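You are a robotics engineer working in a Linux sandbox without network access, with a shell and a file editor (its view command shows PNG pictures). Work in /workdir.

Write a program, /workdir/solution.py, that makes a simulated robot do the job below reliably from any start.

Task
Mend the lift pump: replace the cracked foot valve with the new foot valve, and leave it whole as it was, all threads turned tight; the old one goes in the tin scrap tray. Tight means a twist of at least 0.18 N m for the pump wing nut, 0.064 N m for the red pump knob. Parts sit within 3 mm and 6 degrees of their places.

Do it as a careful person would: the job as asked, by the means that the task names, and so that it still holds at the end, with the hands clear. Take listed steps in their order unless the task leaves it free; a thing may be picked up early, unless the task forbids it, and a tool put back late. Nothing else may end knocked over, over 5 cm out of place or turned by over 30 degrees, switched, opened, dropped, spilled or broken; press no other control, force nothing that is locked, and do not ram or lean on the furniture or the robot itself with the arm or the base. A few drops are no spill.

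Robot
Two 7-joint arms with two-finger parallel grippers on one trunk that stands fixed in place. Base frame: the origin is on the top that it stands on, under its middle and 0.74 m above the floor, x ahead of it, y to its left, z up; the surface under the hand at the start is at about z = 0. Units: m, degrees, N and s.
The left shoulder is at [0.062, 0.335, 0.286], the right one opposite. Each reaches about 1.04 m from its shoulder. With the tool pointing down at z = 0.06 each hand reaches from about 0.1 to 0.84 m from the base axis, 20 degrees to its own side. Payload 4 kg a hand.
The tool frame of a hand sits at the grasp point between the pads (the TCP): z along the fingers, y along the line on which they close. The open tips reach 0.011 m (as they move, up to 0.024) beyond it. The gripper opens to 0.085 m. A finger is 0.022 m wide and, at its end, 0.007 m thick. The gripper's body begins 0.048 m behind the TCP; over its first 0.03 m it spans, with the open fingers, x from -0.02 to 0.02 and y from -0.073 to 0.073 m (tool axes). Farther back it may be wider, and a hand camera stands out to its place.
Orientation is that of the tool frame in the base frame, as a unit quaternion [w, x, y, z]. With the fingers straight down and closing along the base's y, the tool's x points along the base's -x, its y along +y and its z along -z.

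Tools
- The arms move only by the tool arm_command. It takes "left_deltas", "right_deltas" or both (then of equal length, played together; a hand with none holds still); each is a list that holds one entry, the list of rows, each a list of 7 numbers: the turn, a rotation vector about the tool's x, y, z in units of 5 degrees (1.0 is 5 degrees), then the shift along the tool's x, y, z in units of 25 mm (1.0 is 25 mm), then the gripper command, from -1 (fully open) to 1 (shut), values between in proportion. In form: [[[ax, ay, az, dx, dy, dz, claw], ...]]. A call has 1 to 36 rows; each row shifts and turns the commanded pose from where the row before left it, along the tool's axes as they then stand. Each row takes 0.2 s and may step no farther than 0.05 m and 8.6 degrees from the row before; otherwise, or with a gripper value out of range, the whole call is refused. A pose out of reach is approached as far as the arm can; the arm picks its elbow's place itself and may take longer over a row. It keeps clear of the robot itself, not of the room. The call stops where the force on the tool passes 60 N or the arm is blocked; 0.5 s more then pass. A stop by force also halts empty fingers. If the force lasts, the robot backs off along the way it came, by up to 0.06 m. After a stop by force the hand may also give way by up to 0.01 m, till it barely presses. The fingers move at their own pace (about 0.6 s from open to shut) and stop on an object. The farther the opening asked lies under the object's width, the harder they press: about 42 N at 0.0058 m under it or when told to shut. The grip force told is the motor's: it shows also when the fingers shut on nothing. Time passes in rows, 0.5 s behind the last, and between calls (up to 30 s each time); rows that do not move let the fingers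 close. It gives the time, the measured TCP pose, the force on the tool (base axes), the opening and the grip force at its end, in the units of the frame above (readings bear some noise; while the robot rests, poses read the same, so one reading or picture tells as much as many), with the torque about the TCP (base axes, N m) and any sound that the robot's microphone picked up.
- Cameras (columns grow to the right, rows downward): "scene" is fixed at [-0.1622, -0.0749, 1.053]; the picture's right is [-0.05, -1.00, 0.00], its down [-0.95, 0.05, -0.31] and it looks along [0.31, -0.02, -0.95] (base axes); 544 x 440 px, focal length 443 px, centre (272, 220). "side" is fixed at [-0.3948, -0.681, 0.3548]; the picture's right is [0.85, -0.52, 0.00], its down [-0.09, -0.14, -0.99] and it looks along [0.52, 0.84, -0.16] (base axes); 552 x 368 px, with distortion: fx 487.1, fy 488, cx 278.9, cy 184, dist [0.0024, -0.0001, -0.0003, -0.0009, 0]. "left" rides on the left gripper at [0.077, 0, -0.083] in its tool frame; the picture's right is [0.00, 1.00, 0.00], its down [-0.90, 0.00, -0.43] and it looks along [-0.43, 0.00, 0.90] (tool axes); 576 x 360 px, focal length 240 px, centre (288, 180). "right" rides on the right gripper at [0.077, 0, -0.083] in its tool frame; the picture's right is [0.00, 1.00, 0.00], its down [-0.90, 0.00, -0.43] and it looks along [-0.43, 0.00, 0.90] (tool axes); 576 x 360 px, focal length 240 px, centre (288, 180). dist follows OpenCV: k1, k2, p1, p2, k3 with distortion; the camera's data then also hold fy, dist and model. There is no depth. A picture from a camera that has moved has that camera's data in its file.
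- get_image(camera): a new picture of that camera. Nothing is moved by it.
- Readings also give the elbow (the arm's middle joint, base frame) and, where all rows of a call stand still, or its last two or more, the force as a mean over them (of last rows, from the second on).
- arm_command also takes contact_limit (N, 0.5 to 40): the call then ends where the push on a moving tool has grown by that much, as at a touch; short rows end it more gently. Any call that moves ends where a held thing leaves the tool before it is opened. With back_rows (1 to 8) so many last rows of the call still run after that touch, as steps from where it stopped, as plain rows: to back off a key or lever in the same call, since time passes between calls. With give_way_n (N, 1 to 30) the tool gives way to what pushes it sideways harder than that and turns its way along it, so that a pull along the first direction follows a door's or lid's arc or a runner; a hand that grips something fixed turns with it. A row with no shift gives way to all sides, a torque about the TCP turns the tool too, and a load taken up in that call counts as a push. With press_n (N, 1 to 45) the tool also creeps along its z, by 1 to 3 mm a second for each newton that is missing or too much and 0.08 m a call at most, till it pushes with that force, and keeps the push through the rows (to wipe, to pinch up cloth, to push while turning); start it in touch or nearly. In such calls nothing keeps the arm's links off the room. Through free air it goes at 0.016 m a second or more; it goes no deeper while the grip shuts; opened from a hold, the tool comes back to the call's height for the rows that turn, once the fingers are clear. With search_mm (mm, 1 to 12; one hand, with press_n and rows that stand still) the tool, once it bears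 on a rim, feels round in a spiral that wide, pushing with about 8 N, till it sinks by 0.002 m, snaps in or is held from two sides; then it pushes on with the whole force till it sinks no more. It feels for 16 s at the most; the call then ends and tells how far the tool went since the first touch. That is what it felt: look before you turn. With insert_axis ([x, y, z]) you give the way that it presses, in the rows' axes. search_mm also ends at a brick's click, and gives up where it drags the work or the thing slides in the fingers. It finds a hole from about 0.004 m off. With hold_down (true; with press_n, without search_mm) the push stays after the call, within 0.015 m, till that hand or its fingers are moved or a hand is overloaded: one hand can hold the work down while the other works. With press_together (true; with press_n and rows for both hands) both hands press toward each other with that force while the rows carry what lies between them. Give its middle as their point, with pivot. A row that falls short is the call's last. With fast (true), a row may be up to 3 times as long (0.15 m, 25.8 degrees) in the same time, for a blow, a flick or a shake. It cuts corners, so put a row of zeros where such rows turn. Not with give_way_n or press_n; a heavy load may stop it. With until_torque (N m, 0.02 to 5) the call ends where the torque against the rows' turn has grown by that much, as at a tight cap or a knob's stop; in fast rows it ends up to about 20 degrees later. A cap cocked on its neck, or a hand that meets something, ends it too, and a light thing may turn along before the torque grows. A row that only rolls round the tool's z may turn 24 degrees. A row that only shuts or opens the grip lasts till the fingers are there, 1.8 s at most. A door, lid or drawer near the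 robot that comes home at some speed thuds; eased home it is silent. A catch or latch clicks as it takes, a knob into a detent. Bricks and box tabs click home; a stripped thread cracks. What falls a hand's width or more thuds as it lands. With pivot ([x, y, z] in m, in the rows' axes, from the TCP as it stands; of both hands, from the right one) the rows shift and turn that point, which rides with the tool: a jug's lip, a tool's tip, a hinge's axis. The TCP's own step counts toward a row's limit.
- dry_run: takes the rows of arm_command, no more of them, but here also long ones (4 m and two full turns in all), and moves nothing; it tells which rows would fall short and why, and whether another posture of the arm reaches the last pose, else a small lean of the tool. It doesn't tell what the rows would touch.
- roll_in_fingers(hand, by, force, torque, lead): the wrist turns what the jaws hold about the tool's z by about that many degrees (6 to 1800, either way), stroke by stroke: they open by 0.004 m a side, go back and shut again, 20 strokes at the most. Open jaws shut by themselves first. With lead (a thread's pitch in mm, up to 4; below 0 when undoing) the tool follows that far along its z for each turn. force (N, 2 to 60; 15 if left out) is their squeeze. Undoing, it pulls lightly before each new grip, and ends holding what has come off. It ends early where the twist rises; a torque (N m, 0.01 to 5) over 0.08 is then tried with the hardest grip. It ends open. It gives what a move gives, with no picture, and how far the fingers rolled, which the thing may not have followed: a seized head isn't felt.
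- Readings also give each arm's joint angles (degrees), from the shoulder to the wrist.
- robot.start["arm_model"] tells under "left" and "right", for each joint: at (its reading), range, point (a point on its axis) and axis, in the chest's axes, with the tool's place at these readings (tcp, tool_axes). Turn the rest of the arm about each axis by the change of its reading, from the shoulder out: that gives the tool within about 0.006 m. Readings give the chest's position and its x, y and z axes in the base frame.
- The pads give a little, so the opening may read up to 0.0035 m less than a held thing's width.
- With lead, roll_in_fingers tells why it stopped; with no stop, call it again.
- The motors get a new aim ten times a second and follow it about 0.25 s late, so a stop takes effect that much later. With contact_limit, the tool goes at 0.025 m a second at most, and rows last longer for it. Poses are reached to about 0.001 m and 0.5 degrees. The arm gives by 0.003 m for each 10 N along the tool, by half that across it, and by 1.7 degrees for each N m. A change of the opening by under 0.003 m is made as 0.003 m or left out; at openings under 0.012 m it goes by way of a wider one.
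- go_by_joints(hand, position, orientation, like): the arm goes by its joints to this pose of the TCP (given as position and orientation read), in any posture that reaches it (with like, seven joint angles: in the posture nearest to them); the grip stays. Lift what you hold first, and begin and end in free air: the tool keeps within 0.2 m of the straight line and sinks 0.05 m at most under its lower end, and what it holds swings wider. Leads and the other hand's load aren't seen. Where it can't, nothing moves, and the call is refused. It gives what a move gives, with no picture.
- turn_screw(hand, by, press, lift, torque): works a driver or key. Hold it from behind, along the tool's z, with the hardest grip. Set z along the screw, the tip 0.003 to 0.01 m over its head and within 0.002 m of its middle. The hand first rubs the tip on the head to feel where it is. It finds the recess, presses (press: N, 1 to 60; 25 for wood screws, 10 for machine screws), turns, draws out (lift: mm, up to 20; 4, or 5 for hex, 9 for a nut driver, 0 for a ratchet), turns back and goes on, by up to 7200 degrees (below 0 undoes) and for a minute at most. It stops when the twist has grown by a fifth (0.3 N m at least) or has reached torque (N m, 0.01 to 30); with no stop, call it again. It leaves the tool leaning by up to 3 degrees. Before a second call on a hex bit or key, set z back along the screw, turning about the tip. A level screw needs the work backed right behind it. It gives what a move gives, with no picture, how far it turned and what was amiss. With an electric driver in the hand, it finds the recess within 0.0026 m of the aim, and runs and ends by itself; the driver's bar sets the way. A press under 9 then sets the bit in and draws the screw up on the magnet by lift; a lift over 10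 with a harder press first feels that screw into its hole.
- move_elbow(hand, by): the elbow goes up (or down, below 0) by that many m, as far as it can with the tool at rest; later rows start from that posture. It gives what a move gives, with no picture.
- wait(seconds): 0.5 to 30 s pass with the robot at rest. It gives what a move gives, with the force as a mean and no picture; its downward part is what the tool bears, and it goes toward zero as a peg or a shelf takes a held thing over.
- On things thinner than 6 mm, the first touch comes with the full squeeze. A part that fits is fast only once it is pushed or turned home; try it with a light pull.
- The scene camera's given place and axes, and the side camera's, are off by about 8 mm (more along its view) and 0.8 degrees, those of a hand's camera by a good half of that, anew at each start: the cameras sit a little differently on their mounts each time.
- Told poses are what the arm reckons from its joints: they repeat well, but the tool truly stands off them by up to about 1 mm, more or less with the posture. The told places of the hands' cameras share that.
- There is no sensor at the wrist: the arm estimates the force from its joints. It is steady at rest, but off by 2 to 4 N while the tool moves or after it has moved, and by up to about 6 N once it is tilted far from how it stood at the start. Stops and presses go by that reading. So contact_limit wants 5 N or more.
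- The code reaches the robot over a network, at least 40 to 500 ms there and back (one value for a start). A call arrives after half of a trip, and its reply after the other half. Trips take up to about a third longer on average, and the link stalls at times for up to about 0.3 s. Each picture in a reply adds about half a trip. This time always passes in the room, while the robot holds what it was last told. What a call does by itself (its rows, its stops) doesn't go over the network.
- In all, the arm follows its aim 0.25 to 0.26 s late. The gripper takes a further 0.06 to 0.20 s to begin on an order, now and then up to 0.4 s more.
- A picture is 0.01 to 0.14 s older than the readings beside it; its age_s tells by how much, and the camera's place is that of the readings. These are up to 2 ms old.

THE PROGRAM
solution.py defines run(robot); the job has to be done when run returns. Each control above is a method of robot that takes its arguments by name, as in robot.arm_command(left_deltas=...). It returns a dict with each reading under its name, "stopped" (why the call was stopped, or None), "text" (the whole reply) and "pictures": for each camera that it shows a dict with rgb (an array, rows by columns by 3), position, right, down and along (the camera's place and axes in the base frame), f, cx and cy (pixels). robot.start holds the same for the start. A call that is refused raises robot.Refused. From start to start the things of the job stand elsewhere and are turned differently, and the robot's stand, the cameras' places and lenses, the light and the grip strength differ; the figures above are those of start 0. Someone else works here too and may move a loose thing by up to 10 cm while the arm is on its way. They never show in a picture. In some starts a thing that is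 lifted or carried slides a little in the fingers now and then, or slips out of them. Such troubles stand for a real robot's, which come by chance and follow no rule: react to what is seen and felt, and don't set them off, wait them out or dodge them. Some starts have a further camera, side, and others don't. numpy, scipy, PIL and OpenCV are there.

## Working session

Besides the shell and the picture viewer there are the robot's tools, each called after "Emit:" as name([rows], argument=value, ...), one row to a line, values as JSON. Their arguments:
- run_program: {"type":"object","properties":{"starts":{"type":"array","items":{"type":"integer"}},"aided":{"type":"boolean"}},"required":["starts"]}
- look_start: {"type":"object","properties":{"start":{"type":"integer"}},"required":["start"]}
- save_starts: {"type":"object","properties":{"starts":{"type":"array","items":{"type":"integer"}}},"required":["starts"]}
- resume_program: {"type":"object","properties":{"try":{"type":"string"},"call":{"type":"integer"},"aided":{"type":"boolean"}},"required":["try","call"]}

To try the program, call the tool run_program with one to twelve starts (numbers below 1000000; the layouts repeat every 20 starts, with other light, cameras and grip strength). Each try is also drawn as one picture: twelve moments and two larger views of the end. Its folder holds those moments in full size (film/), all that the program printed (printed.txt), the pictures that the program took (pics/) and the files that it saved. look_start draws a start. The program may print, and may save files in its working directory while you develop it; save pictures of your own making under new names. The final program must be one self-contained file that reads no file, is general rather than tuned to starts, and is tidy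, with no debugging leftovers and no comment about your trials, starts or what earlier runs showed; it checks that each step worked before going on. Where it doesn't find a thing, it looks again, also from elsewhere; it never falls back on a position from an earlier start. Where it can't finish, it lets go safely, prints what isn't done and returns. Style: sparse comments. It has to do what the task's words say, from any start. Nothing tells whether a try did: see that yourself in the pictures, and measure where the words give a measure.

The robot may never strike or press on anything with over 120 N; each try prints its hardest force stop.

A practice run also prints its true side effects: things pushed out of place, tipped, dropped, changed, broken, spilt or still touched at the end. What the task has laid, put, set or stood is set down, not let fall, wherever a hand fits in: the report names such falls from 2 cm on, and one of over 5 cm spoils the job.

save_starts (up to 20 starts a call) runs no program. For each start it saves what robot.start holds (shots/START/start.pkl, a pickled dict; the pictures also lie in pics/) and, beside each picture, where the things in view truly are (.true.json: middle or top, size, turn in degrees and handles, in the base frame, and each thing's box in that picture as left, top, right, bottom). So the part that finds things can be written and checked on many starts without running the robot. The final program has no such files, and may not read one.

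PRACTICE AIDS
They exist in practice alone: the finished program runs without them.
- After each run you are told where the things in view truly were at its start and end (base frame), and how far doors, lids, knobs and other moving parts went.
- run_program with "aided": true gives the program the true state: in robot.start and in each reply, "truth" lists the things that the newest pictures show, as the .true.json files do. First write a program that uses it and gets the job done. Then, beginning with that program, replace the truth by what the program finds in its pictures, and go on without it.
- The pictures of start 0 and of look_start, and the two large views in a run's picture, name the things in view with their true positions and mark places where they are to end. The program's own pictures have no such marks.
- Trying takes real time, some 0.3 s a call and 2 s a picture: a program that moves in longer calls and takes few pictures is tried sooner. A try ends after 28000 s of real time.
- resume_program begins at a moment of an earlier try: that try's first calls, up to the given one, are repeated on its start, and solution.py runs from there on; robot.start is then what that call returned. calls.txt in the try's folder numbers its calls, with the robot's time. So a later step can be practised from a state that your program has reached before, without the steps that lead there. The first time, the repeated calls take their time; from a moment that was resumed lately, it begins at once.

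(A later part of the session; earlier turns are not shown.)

```bash
cd /workdir && cat src/c_eyes.py src/d_room.py
```

```text
HEAD = box(0.062, 0.1, 0.86, 0.93, x=-0.14)
HAND = np.vstack([box(0.04, 0.12, 0, TIP), box(0.14, 0.16, -0.2, -0.05, x=0.04)])


def ramp(x, low, high):
    return np.clip((x - low) / (high - low), 0, 1)


def fingers(gap):
    """The gripper's outline in the tool frame."""
    tip = TIP - 0.013 * (gap / OPEN) ** 2.5
    shapes = [box(0.05, 0.15, -0.075, -0.055)]
    for s in (1, -1):
        shapes += [box(0.022, 0.008, tip - 0.038, tip, y=s * (gap / 2 + 0.004)),
                   np.vstack([box(0.016, 0.004, tip - 0.004, tip - 0.004, y=s * (gap / 2 + 0.008)), box(0.016, 0.016, tip - 0.045, tip - 0.03, y=s * (gap / 2 + 0.009))]),
                   np.vstack([box(0.039, 0.024, tip - 0.05, tip - 0.036, y=s * (gap / 2 + 0.01)), box(0.039, 0.06, -0.06, -0.06, y=s * 0.04)])]
    return shapes


class View:
    """A picture, split into how green, red, brassy and black each pixel is beside the lit table.

    Black counts only in patches that are darker than what is around them. Glare may be brass or not.
    """

    def __init__(self, picture, mount, cover):
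        rgb = picture['rgb']
        lens = np.array([[picture['f'], 0, picture['cx']], [0, picture.get('fy', picture['f']), picture['cy']], [0, 0, 1]], float)
        if picture.get('dist') is not None:
            rgb = cv2.undistort(rgb, lens, np.array(picture['dist'], float))
        self.focal, self.middle, self.size = lens.diagonal()[:2], lens[:2, 2], np.array(rgb.shape[1::-1])
        self.told = np.array(picture['position'], float), np.array([picture[k] for k in ('right', 'down', 'along')], float).T
        self.mount, self.cover = mount, cover
        rgb = cv2.GaussianBlur(rgb.astype(np.float32), (0, 0), 0.6)
        log, faded = np.log(rgb + 12), 1 + 0.6 * ramp(rgb[..., 1], 150, 230)
        red, yellow, self.light = (log[..., 0] - log[..., 1]) * faded, (log[..., 1] - log[..., 2]) * faded, log[..., 1]
        table = (rgb[..., 1] > 70) & (rgb.max(2) < 245) & (np.abs(red - 0.07) < 0.17) & (np.abs(yellow - 0.24) < 0.24)
        if table.any():
            red, yellow, self.light = (c - np.percentile(c[table], q) for c, q in ((red, 50), (yellow, 50), (self.light, 90)))
        strong, brassy = np.hypot(red, yellow), ramp(np.degrees(np.arctan2(yellow, red)), 28, 42)
        green = ramp(-red, 0.16, 0.36)
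        black = ramp(np.clip(-2.5 * yellow, 0, 0.3) - self.light, 0.95, 1.2) * ramp(-red - yellow, -0.02, 0.08) * (1 - ramp(strong, 0.35, 0.5))
        black *= ramp(cv2.morphologyEx(self.light, cv2.MORPH_BLACKHAT, self.square(0.045)), 0.25, 0.45)
        brass = ramp(strong, 0.1, 0.4) * ramp(yellow, 0.08, 0.25) * brassy * (1 - green)
        self.colours = np.dstack([green, ramp(red, 0.12, 0.4) * (1 - brassy), brass, black]).astype(np.float32)
        white = np.clip(cv2.erode(rgb[..., 1], np.ones((3, 3))).max(), 190, 245)
        self.glare = (cv2.dilate(ramp(rgb[..., 1], white - 25, white - 8), np.ones((3, 3))) * (1 - self.colours[..., BRASS])).astype(np.float32)

    def square(self, side):
        """A patch of pixels that is about this wide on the table."""
        return np.ones((int(self.focal[0] * side / max(self.told[0][2] - 0.03, 0.1)) | 1,) * 2, np.uint8)

    def frame(self, mount=None):
        mount = self.mount if mount is None else mount
        eye, axes = self.told
        return eye + axes @ mount[:3], axes @ turn(mount[3:])

    def project(self, points, frame=None):
        eye, axes = frame or self.frame()
        q = (points - eye) @ axes
        return self.middle + self.focal * q[..., :2] / np.maximum(q[..., 2:], 0.005)

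    def ground(self, pixel, z):
        eye, axes = self.frame()
        ray = axes @ np.append((pixel - self.middle) / self.focal, 1)
        return eye + ray * (z - eye[2]) / min(ray[2], -0.05)


class Window:
    """A piece of a view in which shapes are drawn and compared with the picture."""
    FINE = 3
    INK = [tuple(255 * row) for row in np.eye(5)[:, :4]]

    def __init__(self, view, points, margin, pixels, others, hidden):
        px = view.project(points)
        margin = 4 + margin * np.ptp(px, axis=0).max()
        self.view, self.low = view, np.clip(np.floor(px.min(0) - margin), 0, view.size - 4).astype(int)
        self.high = np.clip(np.ceil(px.max(0) + margin), self.low + 4, view.size).astype(int)
        span = self.high - self.low
        self.size = np.maximum(np.round(span * min(1, pixels / span.max())), 2).astype(int)
        self.scale = self.size / span
        self.seen, glare = (cv2.resize(layer[self.low[1]:self.high[1], self.low[0]:self.high[0]], tuple(self.size), interpolation=cv2.INTER_AREA)
                            for layer in (view.colours, view.glare))
        self.others = []
        covered = self.draw([(points, GREEN) for points in view.cover + hidden])[..., GREEN]
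        self.weight = np.dstack([1 - cv2.dilate(covered, np.ones((3, 3)))] * 4)
        self.weight[..., BRASS] *= 1 - glare
        self.others = [shape for shape in others if self.shows(shape[0])]
        self.bare = self.draw([])

    def shows(self, points):
        px = self.view.project(points)
        return (px.max(0) > self.low).all() and (px.min(0) < self.high).all()

    def draw(self, shapes, mount=None):
        frame = self.view.frame(mount)
        canvas = np.zeros((*self.size[::-1] * self.FINE, 4), np.uint8)
        for points, colour in sorted(self.others + shapes, key=lambda shape: shape[0][:, 2].max()):
            px = (self.view.project(points, frame) - self.low) * self.scale * self.FINE - 0.5
            cv2.fillConvexPoly(canvas, cv2.convexHull(np.round(np.clip(px, -3e4, 3e4) * 8).astype(np.int32)), self.INK[colour], cv2.LINE_8, 3)
        return cv2.resize(canvas, tuple(self.size), interpolation=cv2.INTER_AREA).astype(np.float32) / 255

    @staticmethod
    def channels(shapes):
        """The shapes' own colours, and the one that they show by hiding it: brass mirrors the green, black does not."""
        own = sorted({colour for _, colour in shapes} - {PLAIN})
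        return own, [GREEN] * (BLACK in own)

    def miss(self, shapes, mount=None):
        return ((self.draw(shapes, mount) - self.seen) * self.weight)[..., sum(self.channels(shapes), [])]

    def match(self, shapes):
        """How much of the unexplained colour here the shapes explain: 1 at best, below 0 if they are not there."""
        bare, drawn, (own, hidden) = self.bare, self.draw(shapes), self.channels(shapes)
        before, after, change = ((((a - b) * self.weight) ** 2).sum((0, 1)) for a, b in ((bare, self.seen), (drawn, self.seen), (drawn, bare)))
        area = max(cv2.contourArea(cv2.convexHull((self.view.project(points) * self.scale).astype(np.float32))) for points, colour in shapes if colour != PLAIN)
        return float((before - after)[own + hidden].sum() / (max(before[own].sum(), change[own].sum() / 2, area / 4, 1) + change[hidden].sum()))


# Ways in which a fit may move a thing: each row is a likely shift and turn.
LEVEL = np.diag([0.01, 0.01, 0, 0, 0, 20])
FREE = np.diag([0.01, 0.01, 0.01, 15, 15, 20])
MOUNT = np.array([0.005, 0.005, 0.012, 0.6, 0.6, 0.6])


class Eyes:
    def __init__(self, robot, room, arms):
        self.robot, self.room, self.arms = robot, room, arms
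        self.mounts = {camera: np.zeros(6) for camera in ('scene', 'left', 'right')}

    def look(self, arm=None):
        camera = arm.side if arm else 'scene'
        cover = [arm.p + points @ arm.R.T for points in fingers(arm.gap)] if arm else [HEAD] + [a.p + HAND @ a.R.T for a in self.arms]
        return View(self.robot.get_image(camera=camera)['pictures'][camera], self.mounts[camera], cover)

    def window(self, view, thing, points, margin, pixels):
        others = [other for other in self.room.known() if not thing or other.name != thing.name]
        hidden = [points for other in others if isinstance(other, Leaflet) and not (thing and thing.held) for points in other.bulk()]
        return Window(view, points, margin, pixels, [shape for other in others for shape in other.placed()], hidden)

    def whole(self, view, thing=None):
        eye, axes = view.frame()
        return self.window(view, thing, eye + np.array([(-2, -2, 1), (2, 2, 1)]) @ axes.T, 0, 1000)

    def match(self, thing, views):
        points = thing.p + thing.points @ thing.R.T
        return float(np.mean([self.window(view, thing, points, 0.12, 120).match(thing.placed()) for view in views]))

    def best(self, things, views):
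        """The best match among these guesses, and that guess."""
        return max([(self.match(thing, views) - thing.handicap, k, thing) for k, thing in enumerate(things)], default=(0, 0, None))[::2]

    def fit(self, thing, views, moves=LEVEL, pivot=None, calibrate=False, stages=(36, 80, 200)):
        """A copy of the thing, moved until its drawing covers what is seen. Calibrating also corrects the camera's mount."""
        moves, mount = moves[np.abs(moves).any(1)], views[0].mount
        pivot = thing.p + thing.R @ centre_of(thing.points) if pivot is None else pivot
        radius = np.linalg.norm(thing.p + thing.points @ thing.R.T - pivot, axis=1).max()
        distance, n = np.linalg.norm(pivot - views[0].told[0]), len(moves)
        sizes = np.linalg.norm(moves[:, :3], axis=1) + np.radians(np.linalg.norm(moves[:, 3:], axis=1)) * radius
        x = np.zeros(n)
        if calibrate:
            x, sizes = np.append(x, mount / MOUNT), np.concatenate([sizes, MOUNT[:3], np.radians(MOUNT[3:]) * distance])

        def moved(x):
            shift, spin = x[:n] @ moves[:, :3], turn(x[:n] @ moves[:, 3:])
            return pivot + shift + spin @ (thing.p - pivot), spin @ thing.R

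        def misses(x):
            shapes = thing.placed(moved(x))
            return np.concatenate([cv2.GaussianBlur(w.miss(shapes, x[n:] * MOUNT if calibrate else None), (0, 0), 1.2).ravel() for w in windows])

        for pixels in stages:
            p, R = moved(x)
            windows = [self.window(view, thing, p + thing.points @ R.T, 0.05 + 8 / pixels, pixels) for view in views]
            prior = windows[0].scale.min()
            steps = 0.7 * distance / (views[0].focal[0] * prior) / sizes
            for _ in range(6):
                J = np.array([(misses(x + d) - misses(x - d)) / (2 * d.sum()) for d in np.diag(steps)], float)
                dx = np.linalg.solve(J @ J.T + prior * np.eye(len(x)), -J @ misses(x) - prior * x)
                before, x = x, min([x + dx * k for k in (0, 0.5, 1, 2)], key=lambda t: (misses(t) ** 2).sum() + prior * t @ t)
                if calibrate:
                    mount[:] = x[n:] * MOUNT
                if np.abs((x - before) / steps).max() < 0.2:
                    break
        return thing.posed(*moved(x))

    def blobs(self, view, thing, allowed):
        """The middles of the patches in the thing's colour that nothing known explains."""
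        (points, colour), (eye, axes), whole = thing.shapes[0], view.frame(), self.whole(view, thing)
        spare = whole.seen[..., colour] * whole.weight[..., 0] * (1 - cv2.dilate(whole.bare[..., colour], np.ones((5, 5))))
        mask = cv2.morphologyEx((spare > 0.4).astype(np.uint8), cv2.MORPH_CLOSE, np.ones((3, 3)))
        if colour == BLACK:
            mask = cv2.morphologyEx(mask, cv2.MORPH_OPEN, view.square(0.009))
        _, _, stats, middles = cv2.connectedComponentsWithStats(mask)
        found = []
        for area, pixel in zip(stats[1:, cv2.CC_STAT_AREA], middles[1:] + 0.5):
            spot = view.ground(pixel, centre_of(points)[2])
            share = area / np.prod(np.sort(np.ptp(points, axis=0))[1:] * view.focal / ((spot - eye) @ axes[:, 2]))
            if 0.1 < share < 8 and self.room.holds(spot) and allowed(spot):
                found.append((abs(np.log(share)), len(found), pixel))
        return [pixel for _, _, pixel in sorted(found)[:6]]

    def search(self, thing, views, allowed=lambda spot: True):
        """The best match for the thing, standing or lying anywhere in the first view, and a copy of it in that pose."""
        view, guesses = views[0], []
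        for pixel in self.blobs(view, thing, allowed):
            for way in thing.ways():
                mark = centre_of(way.shapes[0][0])
                height, reach = (way.R @ mark)[2] - (way.points @ way.R[2]).min(), np.linalg.norm(way.points - mark, axis=1).max()
                for floor in self.room.floors(lambda z: view.ground(pixel, z + height)):
                    spot = view.ground(pixel, floor + height)
                    windows = [self.window(v, thing, spot + tube(reach, (0, 0, 0)), 0, 5 * thing.turns) for v in views]
                    turns = [spun(yaw) @ way.R for yaw in np.arange(thing.turns) * 360 / thing.turns]
                    ranked = [(sum(w.match(way.placed((spot - R @ mark, R))) for w in windows), len(guesses), k, way.posed(spot - R @ mark, R))
                              for k, R in enumerate(turns)]
                    guesses += sorted(ranked)[-2:]
        fitted = [self.fit(guess[-1], views, 2 * LEVEL, stages=(36, 80)) for guess in sorted(guesses)[-7:]]
        return self.best([guess for guess in fitted if guess.lowest > self.room.surface(guess.mark) - 0.005], views)

    def leaning(self, thing, views):
        """Fits for a thing that may lean on something: from the three likeliest ways of turning it about its mark."""
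        spot, way = thing.mark, thing.ways()[0]
        mark = centre_of(way.shapes[0][0])
        windows = [self.window(view, thing, spot + tube(np.linalg.norm(way.points - mark, axis=1).max(), (0, 0, 0)), 0, 60) for view in views]

        def score(R):
            return sum(window.match(way.placed((spot - R @ mark, R))) for window in windows)

        axes = [spun(yaw) @ turn([lean, 0, 0]) for lean in (22, 45, 68, 140) for yaw in range(0, 360, 30)]
        turns = sorted([max((R @ spun(roll) for roll in range(0, 360, 72)), key=score) for R in axes], key=score)
        return [self.fit(way.posed(spot - R @ mark, R), views, FREE) for R in turns[-3:]]

    def tray(self, view, near, reach):
        """The best match for the tray's four dark walls within reach of a place, and its pose."""
        cell = 0.003
        n = int((reach + 0.08) / cell)
        grid = np.dstack([*np.mgrid[-n:n + 1, -n:n + 1] * cell, np.full((2 * n + 1,) * 2, 0.012)])
        whole = self.whole(view)
        clear = whole.weight[..., 0] * (1 - view.colours[..., :BLACK].max(2))
        light, best = np.dstack([view.light * clear, clear]), (0, None)

        def cells(length):
            return int(round(length / cell))

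        for yaw in range(0, 180, 10):
            spots = at(near, 0) + grid @ spun(yaw).T
            flat = cv2.remap(light, (view.project(spots) - 0.5).astype(np.float32), None, cv2.INTER_LINEAR)
            sides = []
            for axis, half in ((0, 0.0465), (1, 0.0415)):
                total, share = cv2.blur(flat, (cells(0.08) | 1, 1)[::1 - 2 * axis]).transpose(2, 0, 1)
                line = np.where(share > 0.4, total / np.maximum(share, 0.01), np.nan)
                near_by = [np.roll(line, cells(d), axis) for d in (-0.003, 0, 0.003)]
                wall = (np.min(near_by, 0) + np.mean(near_by, 0)) / 2
                for s in (1, -1):
                    outside, dark, inside = (np.roll(layer, s * cells(d), axis) for layer, d in ((line, half + 0.022), (wall, half), (line, half - 0.018)))
                    sides.append(np.nan_to_num(np.minimum(outside - dark, 2 * (inside - dark) + 0.15)))
            sides = np.sort(np.minimum(sides, 1), 0)
            score = (sides[0] + 2 * sides[1] + sides[2] / 2) / 3.5 * (np.hypot(grid[..., 0], grid[..., 1]) < reach) * self.room.holds(spots)
            k = np.unravel_index(np.argmax(score), score.shape)
            if score[k] > best[0]:
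                best = float(score[k]), (at(spots[k], 0), spun(yaw))
        return best


FAN = np.array([heading(a) for a in range(0, 360, 15)])
BODY = [turned((0.05, 0), (0.05, 0.07)), box(0.18, 0.06, 0, 0.12, x=-0.02), box(0.14, 0.04, 0, 1.0, x=-0.07),
        *[turned((0.065, 0), (0.065, 0.75), x=0.06, y=y) for y in (0.33, -0.33)]]
WALL = box(2.0, 0.5, 0, 1.0, y=0.76)


def hand_balls(width):
    balls = [(0, 0, -0.11, 0.04), (0, 0, -0.17, 0.048), (0, 0, -0.24, 0.048), (0, 0, -0.31, 0.055),
             (-0.037, 0, -0.096, 0.018), (0.05, 0, -0.1, 0.022), (0.085, 0, -0.09, 0.025)]
    for s in (1, -1):
        balls += [(0, s * (width / 2 + 0.004), 0.013, 0.011), (0, s * (width / 2 + 0.008), -0.008, 0.013),
                  (0, s * (width / 3 + 0.026), -0.035, 0.02), (0, s * 0.05, -0.065, 0.022),
                  (0, s * 0.017, -0.07, 0.024), (0.07, s * 0.025, -0.18, 0.03)]
    return np.array(balls)


class Blocks:
    """Shapes as upright prisms, each given by its top and by how far it extends in the fan's directions."""

    def __init__(self, shapes):
        self.extent = np.array([(points @ FAN.T).max(0) for points in shapes])
        self.top = np.array([points[:, 2].max() for points in shapes])

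    def beside(self, points):
        return ((points @ FAN.T)[:, None] - self.extent).max(2)

    def gaps(self, p, R, widths, load=None):
        """Level and upright gaps between each piece of the hand or its load and each block, and the lowest point."""
        balls = np.vstack([hand_balls(width) for width in widths])
        centres, carried = p + balls[:, :3] @ R.T, load.bulk_in(p, R) if load else []
        near = np.vstack([centres @ FAN.T - balls[:, 3:]] + [(points @ FAN.T).min(0) for points in carried])
        bottoms = np.append(centres[:, 2] - balls[:, 3], [points[:, 2].min() for points in carried])
        return (near[:, None] - self.extent).max(2), bottoms[:, None] - self.top, bottoms.min()

    def clearance(self, p, R, width):
        level, above, _ = self.gaps(p, R, [width])
        return np.maximum(level, above).min()

    def rise(self, p, R, widths, load=None):
        """How far the tool has to rise from this pose to pass safely over what is under it."""
        level, above, lowest = self.gaps(p, R, widths, load)
        return max(0, 0.02 - above[(level < 0.015) & (self.top < 0.5)].min(initial=1), 0.03 - lowest)


class Room:
    def __init__(self, stand, things):
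        self.stand, self.things = stand, [stand, *things]

    def known(self, without=()):
        return [thing for thing in self.things if thing.seen and thing not in without]

    def stack(self, part):
        """The part, and the parts that it is in or on."""
        return [thing for thing in self.things if isinstance(thing, Part) and apart(thing.p, part.p) < 0.01]

    @property
    def fixtures(self):
        """The robot's own stand, and the wall behind the pump."""
        return BODY + [self.stand.p + WALL @ self.stand.R.T] * self.stand.seen

    def blocks(self, without=()):
        return Blocks(self.fixtures + [points for thing in self.known(without) if not thing.held for points in thing.bulk()])

    def holds(self, points, margin=0.0):
        """Whether the points lie on the work table, which is narrowest on the side of the spout."""
        if not self.stand.seen:
            return np.hypot(points[..., 0], points[..., 1]) < 0.9
        q = (points - self.stand.p) @ self.stand.R
        off_body = Blocks(BODY).beside(points.reshape(-1, 3)).min(1).reshape(q.shape[:-1]) > 0
        return (q[..., 1] > margin - 0.35) & (np.abs(q[..., :2]).max(-1) < 0.58 - margin) & off_body

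    def surface(self, spot):
        """The height of the table, plate or tray floor at this place."""
        blocks = self.blocks([thing for thing in self.things if isinstance(thing, Part)])
        return blocks.top[(blocks.beside(spot[None])[0] < -0.005) & (blocks.top < SEAT_Z + 0.001)].max(initial=0)

    def floors(self, spot_at):
        """The heights that a thing may rest on, given where it would be at each height."""
        blocks = self.blocks([thing for thing in self.things if isinstance(thing, Valve)])
        tops = [top for k, top in enumerate(blocks.top) if k >= len(self.fixtures) and blocks.beside(spot_at(top)[None])[0, k] < 0]
        return [z for z in (0.0, *sorted(tops)[-2:]) if z > self.surface(spot_at(z)) - 0.001]

    def route(self, arm, goal, goal_R, width):
        """Stops round the shoulder from the arm's aim to the goal, no higher than what is on the way demands."""
        ends = []
        for p, R in ((arm.aim, arm.aim_R), (goal, goal_R)):
            az = bearing(p - arm.shoulder)
            ends.append(np.array([apart(p, arm.shoulder), az, az + arm.sign * (arm.roll(p, R) - 180), p[2], *yaw_lean(R @ DOWN)[1]]))
        a, b = ends
        swept = np.hypot(b[0] - a[0], np.radians(b[1] - a[1]) * max(a[0], b[0]))
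        n = max(1, int(np.ceil(max(swept / 0.035, np.hypot(b[2] - a[2], np.linalg.norm(b[4:] - a[4:])) / 7.8))))
        blocks, widths, poses, need = self.blocks(), [arm.gap] if arm.load else np.linspace(arm.gap, width, 3), [], []
        for t in np.linspace(0, 1, n + 1):
            r, az, yaw, z, *lean = a + (b - a) * t
            R = turn(lean) @ upright(yaw)
            p = at(arm.shoulder + r * heading(az), z)
            poses.append((p, R))
            need.append(z + blocks.rise(arm.within_reach(p, R), R, widths, arm.load))
        heights = np.minimum(np.maximum.accumulate(need), np.maximum.accumulate(need[::-1])[::-1])
        padded = np.pad(heights, 1, mode='edge')
        heights = np.maximum(heights, np.maximum(padded[:-2], padded[2:]) - 0.015)
        stops = [(arm.within_reach(at(p, z), R), R, width) for (p, R), z in zip(poses, heights)]
        if heights[0] > a[3] + 0.01:
            stops.insert(0, (*stops[0][:2], arm.width))
        if heights[-1] > b[3] + 0.002:
            stops += [stops[-1], (arm.within_reach(goal, goal_R), goal_R, width)]
        return stops

    def free_spots(self, part, arms):
        """Places near the pump where the part can stand with room for these arms' hands around it, each with a cost, the best first."""
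        grid = np.dstack([*np.mgrid[-0.42:0.421:0.015, -0.42:0.421:0.015], np.zeros((57, 57))]).reshape(-1, 3) + self.stand.p
        grid, blocks = grid[self.holds(grid, 0.13)], self.blocks([part])
        room = np.select([np.arange(len(blocks.top)) < len(self.fixtures), blocks.top > 0.06], [0.14, 0.08], 0.06) + 0.04 * part.tall
        cost = np.linalg.norm(grid - self.stand.p, axis=1) + 10 * np.maximum(room - blocks.beside(grid), 0).max(1) + 10 * np.maximum(0.05 - grid[:, 0], 0)
        for arm in arms:
            cost += 20 * np.maximum(np.abs(np.hypot(*(grid - arm.shoulder)[:, :2].T) - 0.455) - 0.155, 0)
        return [(grid[k], 30 * cost[k]) for k in np.argsort(cost, kind='stable')]
```

```bash
cd /workdir && sed -n 1,330p src/e_job.py
```

```text
CLEAR, SURE, LIKELY, FAINT = 0.7, 0.5, 0.28, 0.17
LOOKOUT = 0.32
# The shut fingertips go round a nut at this radius, so many degrees behind the wing that they push.
ORBIT, BEHIND = 0.0235, 38
# N on a wing. The last push bears 11 to 19 mm from the stud, which makes 0.28 to 0.5 N m.
SNUG, PUSH = 6, 26


class Handler:
    """Finds, picks up, carries and sets down the loose parts."""

    def __init__(self, robot, stand, things):
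        self.robot, self.stand, self.room = robot, stand, Room(stand, things)
        self.arms = [Arm(robot, 'right'), Arm(robot, 'left')]
        self.eyes, self.worker, self.active = Eyes(robot, self.room, self.arms), None, None

    def travel(self, arm, p, R, width=None):
        width = arm.width if width is None else width
        why = arm.follow(self.room.route(arm, p, R, width), rehearse=True)
        if why == SHORT:
            high = 0.36 + (arm.load.tips if arm.load else 0)
            arm.go(arm.within_reach(at(arm.aim, high), arm.aim_R))
            arm.swing(arm.within_reach(at(p, high), R), R)
            why = arm.follow(self.room.route(arm, p, R, width), rehearse=True)
        if why:
            raise Retry('the way was blocked: ' + why)
        arm.settle()

    def approach(self, arm, p, R, width):
        if apart(self.use(arm).aim, p) > 0.04 or np.linalg.norm(turn_of(arm.aim_R.T @ R)) > 60:
            self.travel(arm, p, R, width)
        else:
            arm.go(p, R, width)

    def withdraw(self, arm):
        if not arm.folded:
            self.travel(arm, *arm.ready)

    def use(self, arm):
        """Clears the table of the other arm, and has this one's camera calibrated."""
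        other = self.arms[arm is self.arms[0]]
        if not other.folded:
            self.withdraw(other)
            other.fold()
        if arm.folded:
            arm.unfold()
        self.active = arm
        if self.stand.seen and not arm.calibrated:
            arm.calibrated = True
            self.eyes.fit(self.stand, self.circle(arm, self.stand), LEVEL / 5, calibrate=True)
        return arm

    def views_from(self, arm, places, rolls):
        """Views from these places, or from as far above them as is safe; those that the arm can't get to are left out."""
        for p, roll in zip(places, rolls):
            self.use(arm)
            R, blocks = upright(bearing(p - arm.shoulder) + 180 + roll), self.room.blocks()
            p = arm.within_reach(p, R)
            p = p + UP * blocks.rise(p, R, [OPEN])
            if blocks.clearance(p, R, OPEN) > 0.01 and not arm.follow(self.room.route(arm, p, R, OPEN), rehearse=True):
                arm.settle()
                yield self.eyes.look(arm)

    @staticmethod
    def rolls(arm, roll):
        return (roll, 0, -roll) if arm.sign * arm.joints[6] > 0 else (-roll, 0, roll)

    def circle(self, arm, pump):
        """Three views of the pump from different sides, places and heights."""
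        top = max([(pump.points[:, 2]).max()] + [points[:, 2].max() for thing in self.room.known() for points in thing.bulk() if apart(thing.p, pump.p) < 0.1])
        places = [at(pump.p + pump.R[:, 0] * along, top + above) for along, above in ((0.05, 0.09), (0, 0.05), (-0.05, 0.09))]
        views = list(self.views_from(arm, places, self.rolls(arm, 100)))
        if len(views) < 3:
            views += self.views_from(arm, places[::-1], self.rolls(arm, 60))
        if len(views) < 2:
            raise Retry('the hand does not get over the pump')
        return views

    def nearest_arm(self, p):
        return min(self.arms, key=lambda arm: max(abs(apart(p, arm.shoulder) - 0.46), 0.17) + 0.01 * (arm is not self.active))

    def lookouts(self, near):
        """Views to search in: from above that place, from the scene camera, and from places all round."""
        centre = self.stand.p if self.stand.seen else np.array([0.3, 0, 0])
        ring = sorted([centre + 0.25 * heading(a) for a in range(0, 360, 60)], key=lambda p: apart(p, near))
        for place in [near] + [p for p in ring if p[0] > 0.05 and self.room.holds(p, 0.1)]:
            arm = self.nearest_arm(place)
            yield from self.views_from(arm, [at(place, LOOKOUT)] * 3, self.rolls(arm, 120) if place is near else (90, -90))
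            if place is near:
                self.withdraw(self.active)
                yield self.eyes.look()

    def hunt(self, part):
        """Looks for a part that is not where it was, and makes out how it stands or lies."""
        part.seen, decoys = False, []
        for view in self.lookouts(part.p):
            score, guess = self.eyes.search(part, [view], lambda spot: all(apart(spot, p) > 0.025 for p in decoys))
            score, guess = max((score, guess), self.eyes.best([part.at_home(self.stand)], [view]), key=lambda found: found[0])
            if score > LIKELY:
                if self.study(part, guess):
                    return
                decoys.append(guess.mark)
        raise Failed('the %s is nowhere to be seen' % part.name)

    def study(self, part, guess):
        middle, size = guess.p + guess.R @ centre_of(guess.points), np.linalg.norm(np.ptp(guess.points, axis=0))
        arm = self.nearest_arm(middle)
        views, inward = [], heading(bearing(self.stand.p - middle))
        for offset, roll in (((0, 0, 0.07), 110), ((0.07, 0, 0.1), 70), (0.09 * inward + 0.1 * UP, 110)):
            if len(views) < 2:
                views += self.views_from(arm, [middle + offset + UP * 0.6 * size] * 3, self.rolls(arm, roll))
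        if len(views) < 2:
            return False
        near = [self.eyes.search(part, views[k:] + views[:k], lambda spot: apart(spot, middle) < 0.04 + size / 2 + middle[2])[1] for k in (0, 1)]
        score, found = self.eyes.best([self.eyes.fit(g, views) for g in (guess, *near) if g], views)
        free, floor = self.eyes.fit(found, views, FREE), self.room.surface(middle)
        for guesses, margin in (([free], 0.06 * found.stands), (self.eyes.leaning(free, views), 0.06)):
            askew_score, askew = self.eyes.best([g for g in guesses if g.lowest > floor - 0.004 - 0.004 * part.tall], views)
            if askew and askew_score > score + margin:
                score, found = askew_score, askew
        if abs(found.lowest - floor) < 0.004:
            found.p = found.p + UP * (floor - found.lowest)
        if score > (LIKELY if apart(found.p, part.p) < 0.004 else part.sure):
            part.pose, part.shapes, part.seen = found.pose, found.shapes, True
        return part.seen

    def examine(self, arm, part):
        """Checks from close above that the part is about where it is thought to be, and corrects its pose."""
        views = [self.eyes.look(arm)]
        guesses = [part.posed(part.p, spun(yaw) @ part.R) for yaw in ((0, 30, 60, 90, -30, -60) if isinstance(part, Nut) and part.stands else (0,))]
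        moves = LEVEL * (1, 1, 1, 1, 1, not (isinstance(part, Valve) and part.stands))
        score, found = self.eyes.best([self.eyes.fit(guess, views, moves) for guess in guesses[:1]], views)
        if score < CLEAR and len(guesses) > 1:
            score, found = self.eyes.best([self.eyes.fit(guess, views, moves) for guess in guesses], views)
        part.seen = score > (LIKELY if apart(found.p, part.p) < 0.004 else CLEAR)
        if part.seen:
            part.pose = found.pose
        return part.seen

    def confirm(self, arm, part):
        if not (part.seen and self.examine(arm, part)):
            self.hunt(part)

    def best(self, arms, poses, width, without=(), liked=None, brush=0.005):
        """The most comfortable of these tool poses, with the arm for it."""
        blocks, ranked = self.room.blocks(without), []
        for arm in arms:
            for p, R, cost in poses:
                if arm.reaches(p, R) and arm.reaches(p + UP * 0.05, R):
                    free, roll = blocks.clearance(p, R, width), arm.roll(p, R)
                    if free > -brush:
                        cost += (tilt(R @ DOWN) / 4 + 100 * max(0.035 - free, 0) + 3000 * max(0.003 - free, 0) + max(abs(roll) - 90, 0) / 20
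                                 + abs(roll - arm.joints[6]) / 300 + max(-25 - arm.inward(p, R), 0) + 5 * (arm is not (liked or self.worker)))
                        ranked.append((cost, len(ranked), arm, p, R))
        if not ranked:
            raise Failed('no hand gets there')
        return min(ranked)[2:]

    def take(self, part, liked=None):
        """Finds the part, grips it and lifts it clear; returns the arm that holds it."""
        for _ in range(5):
            before, unmoved = part.p, False
            if not part.seen:
                self.hunt(part)
                unmoved = np.linalg.norm(part.p - before) < 0.008
            arm, p, R = self.best(self.arms, part.grasps(), part.opening, self.room.stack(part), liked, brush=0.015)
            self.travel(self.use(arm), self.above(part, p, R), R, part.opening)
            before, before_R = part.pose
            part.seen = self.examine(arm, part) or unmoved
            spin = part.R @ before_R.T
            if part.seen and apart(part.p, before) < 0.006 and np.linalg.norm(turn_of(spin)) < 8:
                self.grip(arm, part, part.p + spin @ (p - before), spin @ R)
                if not self.pull(arm, 0.008):
                    self.release(arm, part.lowest)
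                    part.stuck(self.stand)
                    raise Retry('the %s is stuck' % part.name)
                self.lift(arm)
                if part.tall and not part.stood:
                    self.check_grip(arm)
                return arm
        part.seen = False
        raise Retry('the %s is never where it seemed' % part.name)

    def above(self, part, p, R):
        """Where the guarded descent to a grip begins: for a fallen or hemmed-in part, above all that the hand might brush."""
        roomy = part.stands and self.room.blocks(self.room.stack(part)).clearance(p + UP * part.hover, R, part.opening) > 0.005
        return p + UP * max(part.hover, 0 if roomy else self.room.blocks().rise(p, R, [part.opening]))

    def grip(self, arm, part, p, R):
        self.approach(arm, self.above(part, p, R), R, part.opening)
        touched = arm.go(p, contact_limit=8) and arm.p[2] > p[2] + 0.003
        if not touched:
            arm.go(width=0)
        least, most = (part.width - 0.004, part.width) if part.stands else (0.008, np.ptp(part.points @ part.R.T @ R[:, 1]))
        if touched or not least < arm.gap < most + 0.004:
            part.seen, part.missed = False, (*part.missed, (p, R, part.stands))
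            raise Retry('the fingers missed the ' + part.name)
        part.missed = ()
        part.held, part.stood, arm.load = (R.T @ (part.p - at(p, arm.p[2])), R.T @ part.R), part.stands, part

    def pull(self, arm, by):
        """Whether the held part comes up under a light pull."""
        z = arm.p[2]
        arm.go(at(arm.aim, z + by))
        if arm.p[2] > z + by / 2:
            return True
        arm.go(at(arm.aim, z))
        return False

    def lift(self, arm):
        if isinstance(arm.load, Plunger) and arm.load.stands:
            arm.load.slide(Plunger.HANGING)
        why = arm.go(arm.aim + UP * max(self.room.blocks().rise(arm.aim, arm.aim_R, [arm.gap], arm.load), 0.025), step=0.02)
        if why:
            raise Retry('the %s did not come up: %s' % (arm.load.name, why))
        arm.settle()

    def check_grip(self, arm):
        """Corrects how the part sits in the fingers. Its depth along the line of sight can't be told, and is kept."""
        part, view = arm.load, self.eyes.look(arm)
        pads = arm.p + arm.R[:, 2] * (TIP - 0.007)
        across = np.cross(arm.R[:, 1], pads - view.frame()[0])
        moves = np.array([[*across * 0.002 / np.linalg.norm(across), 0, 0, 0], [0, 0, 0, *arm.R[:, 1] * part.play[0]], [0, 0, 0, *part.R[:, 2] * part.play[1]]])
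        score, found = self.eyes.best([self.eyes.fit(part, [view], moves, pads)], [view])
        if score < CLEAR and part.tall:
            swung = self.eyes.best([part.swung(pads, arm.R[:, 1] * by) for by in range(-96, 97, 8)], [view])[1]
            score, found = self.eyes.best([found, self.eyes.fit(swung, [view], moves, pads)], [view])
        if score > SURE:
            part.pose, part.shapes, part.held = found.pose, found.shapes, (arm.R.T @ (found.p - arm.p), arm.R.T @ found.R)
        return view

    def carry(self, arm, poses, above, without=()):
        """Carries the held part to above the handiest of these poses (each with a cost), and returns that pose."""
        part = arm.load
        _, p, R = self.best([arm], [(*part.tool_for(p, R), cost) for p, R, cost in poses], part.opening, without)
        self.travel(arm, p + UP * above, R)
        return part.pose_in(p, R)

    def lower(self, arm, p, R, start, limit=6):
        """Brings the held part down to this pose until it touches; returns how far it stays above it."""
        tool, tool_R = arm.load.tool_for(p, R)
        arm.go(tool + UP * start, tool_R, step=0.02)
        arm.go(tool - UP * 0.005, contact_limit=limit)
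        return arm.p[2] - tool[2]

    def release(self, arm, floor):
        """Lets go of a part that bears on that height, and rises clear of it."""
        part, arm.load = arm.load, None
        part.pose, part.held, part.seen = (at(part.p, floor), spun(part.yaw)), None, part.stood and tilt(part.R) < 15
        arm.go(width=max(part.opening, min(arm.gap + 0.018, OPEN)))
        arm.go(arm.aim + part.hover * (UP if tilt(arm.R @ DOWN) < 40 else -arm.R[:, 2]))
        arm.settle()

    def resting(self, part, spot, R):
        return spot - at(R[:, 2] * part.height / 2, (part.points @ R[2]).min()), R

    def park(self, arm, taker=None):
        """Stands the held part on a free piece of the table for the next grip, or lays it there if this grip can't right it."""
        part, taker = arm.load, taker or self.worker
        spots, needed = self.room.free_spots(part, [arm, taker]), part.lean_needed(arm.R)
        spot, by_foot = spots[0][0], part.tall and (arm.p - part.p) @ part.R[:, 2] < 0.024
        awkward = by_foot or needed > STEEPEST + part.sway and apart(part.middle, spot) > 0.04
        lean = 0 if awkward and tilt(part.R) < 140 else np.clip(needed, -35, STEEPEST)
        if lean > 35:
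            return self.stand_up(arm, lean, spots[:1400:7])
        easy = [yaw for yaw in range(0, 360, 15) if abs(taker.roll(spot, upright(yaw))) < 125]
        ways = [part.posed(*self.resting(part, spot, upright(yaw, lean) @ part.held[1])) for yaw in range(0, 360, 15)]
        p, R = self.carry(arm, [(*way.pose, 0 if any(map(way.handy, easy)) else 5) for way in ways], 0.03)
        self.check_grip(arm)
        self.lower(arm, p, R, 0.028)
        self.release(arm, 0)
        self.confirm(arm, part)

    def stand_up(self, arm, lean, spots):
        """Sets down a part that was gripped lying, with the hand leaning to one side until it is almost level."""
        part, tools = arm.load, [upright(yaw, lean) for yaw in range(0, 360, 15)]
        poses = [(*part.tool_for(*self.resting(part, spot, R @ part.held[1])), cost) for (spot, cost), R in product(spots, tools) if arm.leans_aside(spot, R)]
        _, tool, tool_R = self.best([arm], poses, part.opening)
        over, plumb = at(tool, part.height + 0.07), upright(yaw_lean(tool_R @ DOWN)[0])
        over += UP * self.room.blocks().rise(over, plumb, [part.opening], part)
        self.travel(arm, over, plumb)
        try:
            self.travel(arm, tool + UP * 0.05, tool_R)
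            if isinstance(part, Plunger):
                part.slide(Plunger.HANGING)
            p, R = part.pose_in(tool, tool_R)
            self.check_grip(arm)
            self.lower(arm, p, R, 0.025)
            self.release(arm, 0)
        finally:
            arm.go(at(arm.aim, over[2]))
            arm.go(over, plumb)
        self.hunt(part)

    def fetch(self, part):
        """Has the working arm hold the part straight, by way of the table if it can't at once."""
        for _ in range(10):
            arm = self.take(part)
            if arm is self.worker and part.stood and part.handy(arm.yaw) and tilt(arm.aim_R @ DOWN) < 5.5:
                return arm
            self.park(arm)
        raise Failed('the %s cannot be gripped straight' % part.name)

    def recover(self):
        """After a mishap: sets down what is held, or lets go, and lets things come to rest."""
        arm = self.active
        if arm and arm.load:
            self.lift(arm)
            self.park(arm)
        elif arm:
            arm.go(width=min(arm.gap + 0.012, OPEN))
            arm.go(arm.aim + UP * self.room.blocks().rise(arm.aim, arm.aim_R, [arm.gap]))
            arm.note(self.robot.wait(seconds=1.5))


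class Job(Handler):
    def __init__(self, robot):
        self.tray, self.leaflet, self.plunger, self.barrel = Tray(), Leaflet(), Plunger(), Barrel()
        self.nuts = [Nut('first wing nut', STUD), Nut('second wing nut', -STUD)]
        self.old, self.new = Valve('cracked valve', BLACK), Valve('new valve', BRASS)
        super().__init__(robot, Stand(), [self.tray, self.leaflet, self.plunger, self.barrel, *self.nuts, self.old, self.new])

    def home(self, part):
        return part.at_home(self.stand).p

    def first_sight(self, views, search, least):
        for view in views:
            score, found = search(view)
```

```bash
cd /workdir && sed -n 331,660p src/e_job.py
```

```text
            if score > least:
                return found
        return None

    def survey(self):
        for arm in self.arms:
            self.withdraw(arm)
        self.stand.pose, self.stand.seen = (np.zeros(3), np.eye(3)), False
        fitted = [self.plunger, self.barrel, *self.nuts]
        pump = Thing('pump', [shape for part in fitted for shape in part.at_home(self.stand).placed()] + self.stand.shapes)
        scene = self.eyes.look()
        rough = (self.first_sight([scene], lambda view: self.eyes.search(pump, [view]), SURE)
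                 or self.first_sight(self.lookouts(np.array([0.3, 0, 0])), lambda view: self.eyes.search(pump, [view]), SURE))
        if not rough:
            raise Failed('the pump is nowhere to be seen')
        self.worker = min(self.arms, key=lambda arm: abs(apart(rough.p, arm.shoulder) - 0.45) - 0.03 * arm.sign)
        views = self.circle(self.use(self.worker), rough)
        pump = self.eyes.fit(rough, views, 3 * LEVEL, calibrate=True)
        pump = self.eyes.best([pump, pump.posed(pump.p, pump.R @ spun(180))], views)[1]
        score, pump = self.eyes.best([self.eyes.fit(pump, views, calibrate=True, stages=(120, 260))], views)
        if score < 0.65:
            raise Retry('the pump is not clearly seen')
        self.eyes.fit(pump, [scene], 0 * LEVEL, calibrate=True)
        self.stand.pose, self.stand.seen, self.worker.calibrated = pump.pose, True, True
        for part in (*fitted, self.old):
            home = part.at_home(self.stand)
            part.pose, part.shapes, part.seen = home.pose, home.shapes, True
        for part in (self.barrel, self.plunger):
            part.grips = {yaw: cost + 6 * (abs(self.worker.roll(pump.p, upright(pump.yaw + yaw))) > 145) for yaw, cost in type(part).grips.items()}
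        for nut in self.nuts:
            nut.R = self.eyes.best([nut.posed(nut.p, nut.R @ spun(yaw)) for yaw in range(-90, 90, 10)], views)[1].R
        for thing in (self.leaflet, self.new):
            standing = thing.posed(*thing.pose)
            standing.rests = [(0, 0)]
            found = self.first_sight([scene, *views], lambda view: self.eyes.search(standing, [view]), LIKELY)
            thing.pose, thing.seen = (found or self.stand).pose, bool(found)
        if not self.new.seen:
            self.hunt(self.new)
        self.find_tray([scene, *views])

    def find_tray(self, views=()):
        near, self.tray.seen = self.tray.p if self.tray.seen else self.stand.p, False
        for view in chain(views, self.lookouts(near)):
            score, rough = self.eyes.tray(view, self.stand.p, 0.45)
            if score > FAINT:
                inward = heading(bearing(self.stand.p - rough[0]))
                places = [at(rough[0] + inward * by, 0.18) for by in (0, 0, 0.05, 0.05, 0.05, 0.1)]
                close = islice(self.views_from(self.active, places, (0, 70, -70, 110, 0, -110)), 2)
                pose = self.first_sight(close, lambda view: self.eyes.tray(view, rough[0], 0.04), LIKELY)
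                if pose:
                    self.tray.pose, self.tray.seen = pose, True
                    return
        raise Failed('the scrap tray is nowhere to be seen')

    def facing(self, nut):
        """The handier of the two tool headings along the line of the studs."""
        return min((self.stand.yaw, self.stand.yaw + 180), key=lambda yaw: abs(self.worker.roll(self.home(nut), upright(yaw))))

    def look_at(self, nut):
        """Makes sure that the nut is on its stud, and sees how its wings stand."""
        arm = self.worker
        arm.go(nut.p + UP * (nut.tips + TIP + 0.03), upright(self.facing(nut) - 45), nut.opening)
        arm.settle()
        self.confirm(arm, nut)
        if apart(nut.p, self.home(nut)) > 0.004 or nut.p[2] < COVER_Z - 0.01:
            nut.undone = None
            raise Retry('the %s is not on its stud' % nut.name)
        nut.pose = at((nut.p + self.home(nut)) / 2, COVER_Z + PITCH * nut.undone / 360), spun(nut.yaw)

    def reach_in(self, nut, p, R):
        arm = self.worker
        self.approach(arm, at(p, 0.215), R, 0.0)
        arm.go(p + UP * 0.016)
        if arm.go(p, contact_limit=8) and arm.p[2] > p[2] + 0.003:
            arm.go(at(p, 0.21))
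            self.look_at(nut)
            raise Retry('the fingers landed on a wing')

    def finger(self, nut, sense):
        """Sets the shut fingertips down between the wings. Returns their stop for each further turn of the nut."""
        stud, wings, undone = self.home(nut), nut.yaw + 180, nut.undone
        R = turn(12 * heading(bearing(stud - self.stand.p) + 90)) @ upright(self.facing(nut))

        def stop(by):
            tips = stud + ORBIT * heading(wings + by - BEHIND * sense) + UP * (0.009 + PITCH * np.clip(undone + by, 0, THREAD) / 360)
            return tips - TIP * R[:, 2], R, 0.0

        self.reach_in(nut, stop((BEHIND - 90) * sense)[0], R)
        return stop

    def turned_by(self, nut, by):
        nut.undone = np.clip(nut.undone + by, 0, THREAD)
        nut.pose = self.home(nut) + UP * PITCH * nut.undone / 360, spun(nut.yaw + by)

    def unscrew(self, nut):
        """Spins the nut almost off with the fingertips; the last part turn is made with its hub in the grip."""
        arm, yaw = self.use(self.worker), self.facing(nut)
        for _ in range(14):
            by = max(THREAD - 20 - nut.undone, 200)
            by -= (nut.yaw + by - yaw + 45) % 180
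            stop = self.finger(nut, 1)
            run = np.linspace(BEHIND - 90, by, int(by / 22) + 4)[1:]
            arm.follow([stop(a) for a in run])
            self.turned_by(nut, max(run[arm.rows_done - 1], 0))
            arm.go(arm.aim + UP * 0.025)
            self.look_at(nut)
            wings = wrap(nut.yaw - yaw, 180)
            if -62 < wings < 0:
                self.grip(arm, nut, nut.p + UP * (nut.tips + TIP), upright(yaw + wings))
                arm.go(R=upright(yaw + 42))
                if self.pull(arm, 0.004):
                    nut.undone = None
                    self.lift(arm)
                    return arm
                self.release(arm, nut.p[2])
        raise Failed('the %s does not come off' % nut.name)

    def take_off(self, part):
        self.park(self.unscrew(part) if getattr(part, 'undone', None) is not None else self.take(part))

    def scrap(self):
        old, tray = self.old, self.tray
        tools = [upright(yaw, lean) for yaw in range(0, 360, 15) for lean in (0, 10, -10, 20, -20)]
        if not old.seen:
            self.hunt(old)
        if not tray.seen or tray.holds(old):
            self.find_tray()
        if tray.holds(old):
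            return
        carrier = self.best(self.arms, [(at(tray.p, 0.012) - TIP * R[:, 2], R, 0) for R in tools], old.opening, [tray])[0]
        arm = self.take(old, carrier)
        if arm is not carrier:
            self.park(arm, carrier)
            arm = self.take(old, carrier)
        for _ in range(3):
            p, R = self.carry(arm, [(*self.resting(old, at(tray.p, TRAY_FLOOR), R @ old.held[1]), 0) for R in tools], 0.1, [tray])
            score, pose = self.eyes.tray(self.check_grip(arm), tray.p, 0.13)
            if score < LIKELY:
                break
            tray.pose = pose
            if apart(tray.p, p) < 0.02:
                if self.lower(arm, at(tray.p, p[2]), R, 0.04) < 0.009:
                    self.release(arm, TRAY_FLOOR)
                    views = [self.eyes.look(arm)]
                    old.seen = self.eyes.best([self.eyes.fit(old, views)], views)[0] > LIKELY
                    if old.seen:
                        return
                break
        tray.seen = False
        raise Retry('the cracked valve is not in the tray')

    def insert(self, arm, p, R, start, slack=0.0015):
        """Lowers the held part into its place, and feels for that if it catches on a rim."""
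        if self.lower(arm, p, R, start) < slack:
            return True
        for search in [{}] * arm.load.tall + [{'search_mm': 4}]:
            felt = arm.follow([(arm.aim, arm.aim_R, arm.width)] * 3, press_n=8, **search) or ''
            if 'it sank' in felt or arm.load.p[2] < p[2] + slack:
                return True
        return False

    def seat(self, part):
        """Puts the new valve or the barrel on the pump's plate."""
        arm, home = self.fetch(part), self.home(part)
        if part is self.new:
            turns, above = [spun(self.stand.yaw + yaw - arm.yaw + part.yaw) for yaw in range(45, 360, 90)], 0.014
        else:
            turns, above = [self.stand.R], 0.032
        p, R = self.carry(arm, [(home, R, 0) for R in turns], above + 0.012, [self.new])
        self.check_grip(arm)
        if not self.insert(arm, p, R, above) or part.p[2] > SEAT_Z + 0.007:
            part.stood = False
            raise Retry('the %s does not go home' % part.name)
        self.release(arm, SEAT_Z)
        self.confirm(arm, part)
        part.seen = np.linalg.norm(part.p - home) < 0.003 and part.stands
        if not part.seen or part is self.barrel and abs(wrap(part.yaw - self.stand.yaw)) > 3.5:
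            raise Retry('the %s is not in its place' % part.name)

    def cover_is_down(self, arm):
        p, views = at(self.stand.p, self.plunger.p[2]), [self.eyes.look(arm)]
        states = [self.plunger.posed(p, self.stand.R).slide(COVER_Z + high - p[2], slant) for high, slant in ((0, 0), (0.018, 0), (0.009, 9), (0.009, -9))]
        score, found = self.eyes.best(states, views)
        return score > SURE and found is states[0]

    def press_cover(self, nut):
        """Presses on the cover on both sides of this nut's stud, where it may be cocked; returns whether it lies home there."""
        arm, p = self.use(self.worker), self.home(nut) + UP * TIP
        self.travel(arm, p + UP * 0.03, upright(self.facing(nut)), 0.02)
        for limit in (10, 20, 35):
            arm.go(p - UP * 0.006, contact_limit=limit)
            down = arm.p[2] < p[2] + 0.002
            if down:
                break
        arm.go(p + UP * 0.03)
        return down

    def close(self):
        """Leads the piston into the barrel and the cover over the studs."""
        plunger, home = self.plunger, self.home(self.plunger)
        arm = self.fetch(plunger)
        _, R = self.carry(arm, [(home, self.stand.R, 0), (home, self.stand.R @ spun(180), 30)], 0.088, [self.barrel, self.new])
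        self.check_grip(arm)
        for nudge in (0, 0, 1.2, -1.2, 2.4, -2.4):
            if not self.insert(arm, at(home, 0.085), R @ spun(nudge), max(plunger.p[2] - 0.095, 0.03), 0.003) or plunger.p[2] > 0.115:
                break
            if plunger.p[2] > 0.088:
                self.lower(arm, at(home, 0.085), R @ spun(nudge), plunger.p[2] - 0.085, 10)
            if self.cover_is_down(arm):
                if self.lower(arm, home, plunger.R, 0.014, 10) > 0.008:
                    break
                plunger.slide(Plunger.FITTED)
                self.release(arm, PISTON_Z)
                self.confirm(arm, plunger)
                square = apart(plunger.p, home) < 0.003 and abs(wrap(plunger.yaw - self.stand.yaw, 180)) < 3
                if square and all(self.press_cover(nut) for nut in self.nuts):
                    return
                break
            arm.go(arm.aim + UP * (0.116 - plunger.p[2]), step=0.02)
            self.check_grip(arm)
        raise Retry('the cover does not go home')

    def start_thread(self, nut):
        arm, yaw, p = self.fetch(nut), self.facing(nut), self.home(nut) + UP * PITCH * THREAD / 360
        R = spun(yaw + 28 - arm.yaw + nut.yaw)
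        self.travel(arm, *nut.tool_for(p + UP * 0.024, R))
        for _ in range(2):
            self.check_grip(arm)
            if self.insert(arm, p, R, 0.01, 0.001):
                tool, tool_R = nut.tool_for(nut.p - UP * 0.0005, spun(-70) @ nut.R)
                arm.go(arm.aim + tool - arm.p, tool_R)
                if not self.pull(arm, 0.004):
                    nut.undone = THREAD - 70
                    self.release(arm, p[2])
                    return self.look_at(nut)
            arm.go(arm.aim + UP * 0.02)
            arm.go(R=nut.tool_for(p, R)[1])
        raise Retry('the %s does not take the thread' % nut.name)

    def spin_down(self, nut):
        """Spins the nut down with the fingertips; returns whether it came to bear."""
        arm, seat, stop = self.worker, -nut.undone, self.finger(nut, -1)
        by, push = 90 - BEHIND, 0
        while push < SNUG and by > seat - 400:
            run = np.arange(by, seat + 100, -22.5)[1:]
            if len(run):
                arm.follow([stop(a) for a in run], contact_limit=14)
                by = run[arm.rows_done - 1]
            else:
                by -= 20
                arm.follow([stop(by)] * 2, lag=0.035)
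            push = heading(nut.yaw + by - 90) @ arm.force
        arm.follow([stop(by + 20), stop(by + 45), (stop(by + 45)[0] + UP * 0.025, arm.aim_R, 0.0)])
        self.turned_by(nut, by + 10)
        self.look_at(nut)
        return push >= SNUG

    def push_wing(self, nut):
        """Pushes square on the outer half of a wing; returns whether it bore the whole push without turning away."""
        arm, facing, outward = self.worker, self.facing(nut), bearing(self.home(nut) - self.stand.p)
        wing = outward - 30 + wrap(nut.yaw - 18 - outward + 30, 180)
        ahead, R = heading(wing - 90), upright(facing + wrap(wing - facing, 90))
        start = self.home(nut) + 0.022 * heading(wing) - 0.025 * ahead + UP * (0.009 + TIP)
        self.reach_in(nut, start, R)
        push = way = 0
        while push < PUSH and way < 0.021 and ahead @ (arm.aim - start) < 0.05:
            if arm.follow([(arm.aim + ahead * np.clip((PUSH + 3 - push) / 3000, 0.0015, 0.005), R, 0.0)] * 2, lag=0.035):
                break
            push, way = -ahead @ arm.force, ahead @ (arm.p - start)
        back = arm.p - 0.003 * ahead
        arm.follow([(back, R, 0.0), (back, R, 0.0), (back + UP * 0.025, R, 0.0)], step=0.02)
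        self.turned_by(nut, -18)
        self.look_at(nut)
        return push >= PUSH and way < 0.021

    def fasten(self, nut):
        if nut.undone is None:
            self.start_thread(nut)
        self.use(self.worker)
        for _ in range(4):
            if not self.spin_down(nut):
                break
            if self.push_wing(nut):
                if nut.undone < 200:
                    return
                break
        self.take_off(nut)
        raise Retry('the %s did not come tight on the cover' % nut.name)

    def attempt(self, step, *args):
            try:
                if tried:
                    self.recover()
                return step(*args)
            except (Retry, self.robot.Refused) as why:
                print('Trying again:', why)
        raise Failed('it went wrong too often')

    def give_up(self):
        for step, *args in [(self.recover,)] * 2 + [(self.withdraw, arm) for arm in self.arms]:
            try:
                step(*args)
            except (Failed, self.robot.Refused) as why:
                print('While letting go:', why)

    def run(self):
        steps = [('find the pump, the new valve and the tray', self.survey),
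                 *[('take off the ' + part.name, self.take_off, part) for part in (*self.nuts, self.plunger, self.barrel)],
                 ('put the cracked valve in the tray', self.scrap),
                 *[('put in the ' + part.name, self.seat, part) for part in (self.new, self.barrel)],
                 ('put on the plunger and cover', self.close),
                 *[('tighten the ' + nut.name, self.fasten, nut) for nut in self.nuts],
                 ('take the hand away', lambda: self.withdraw(self.active))]
        for k, (_, *step) in enumerate(steps):
            try:
                self.attempt(*step)
            except Failed as why:
                print('Stopped, as %s. Not done: %s.' % (why, '; '.join(name for name, *_ in steps[k:])))
                return self.give_up()
        print('The pump is mended.')


def run(robot):
    Job(robot).run()
```

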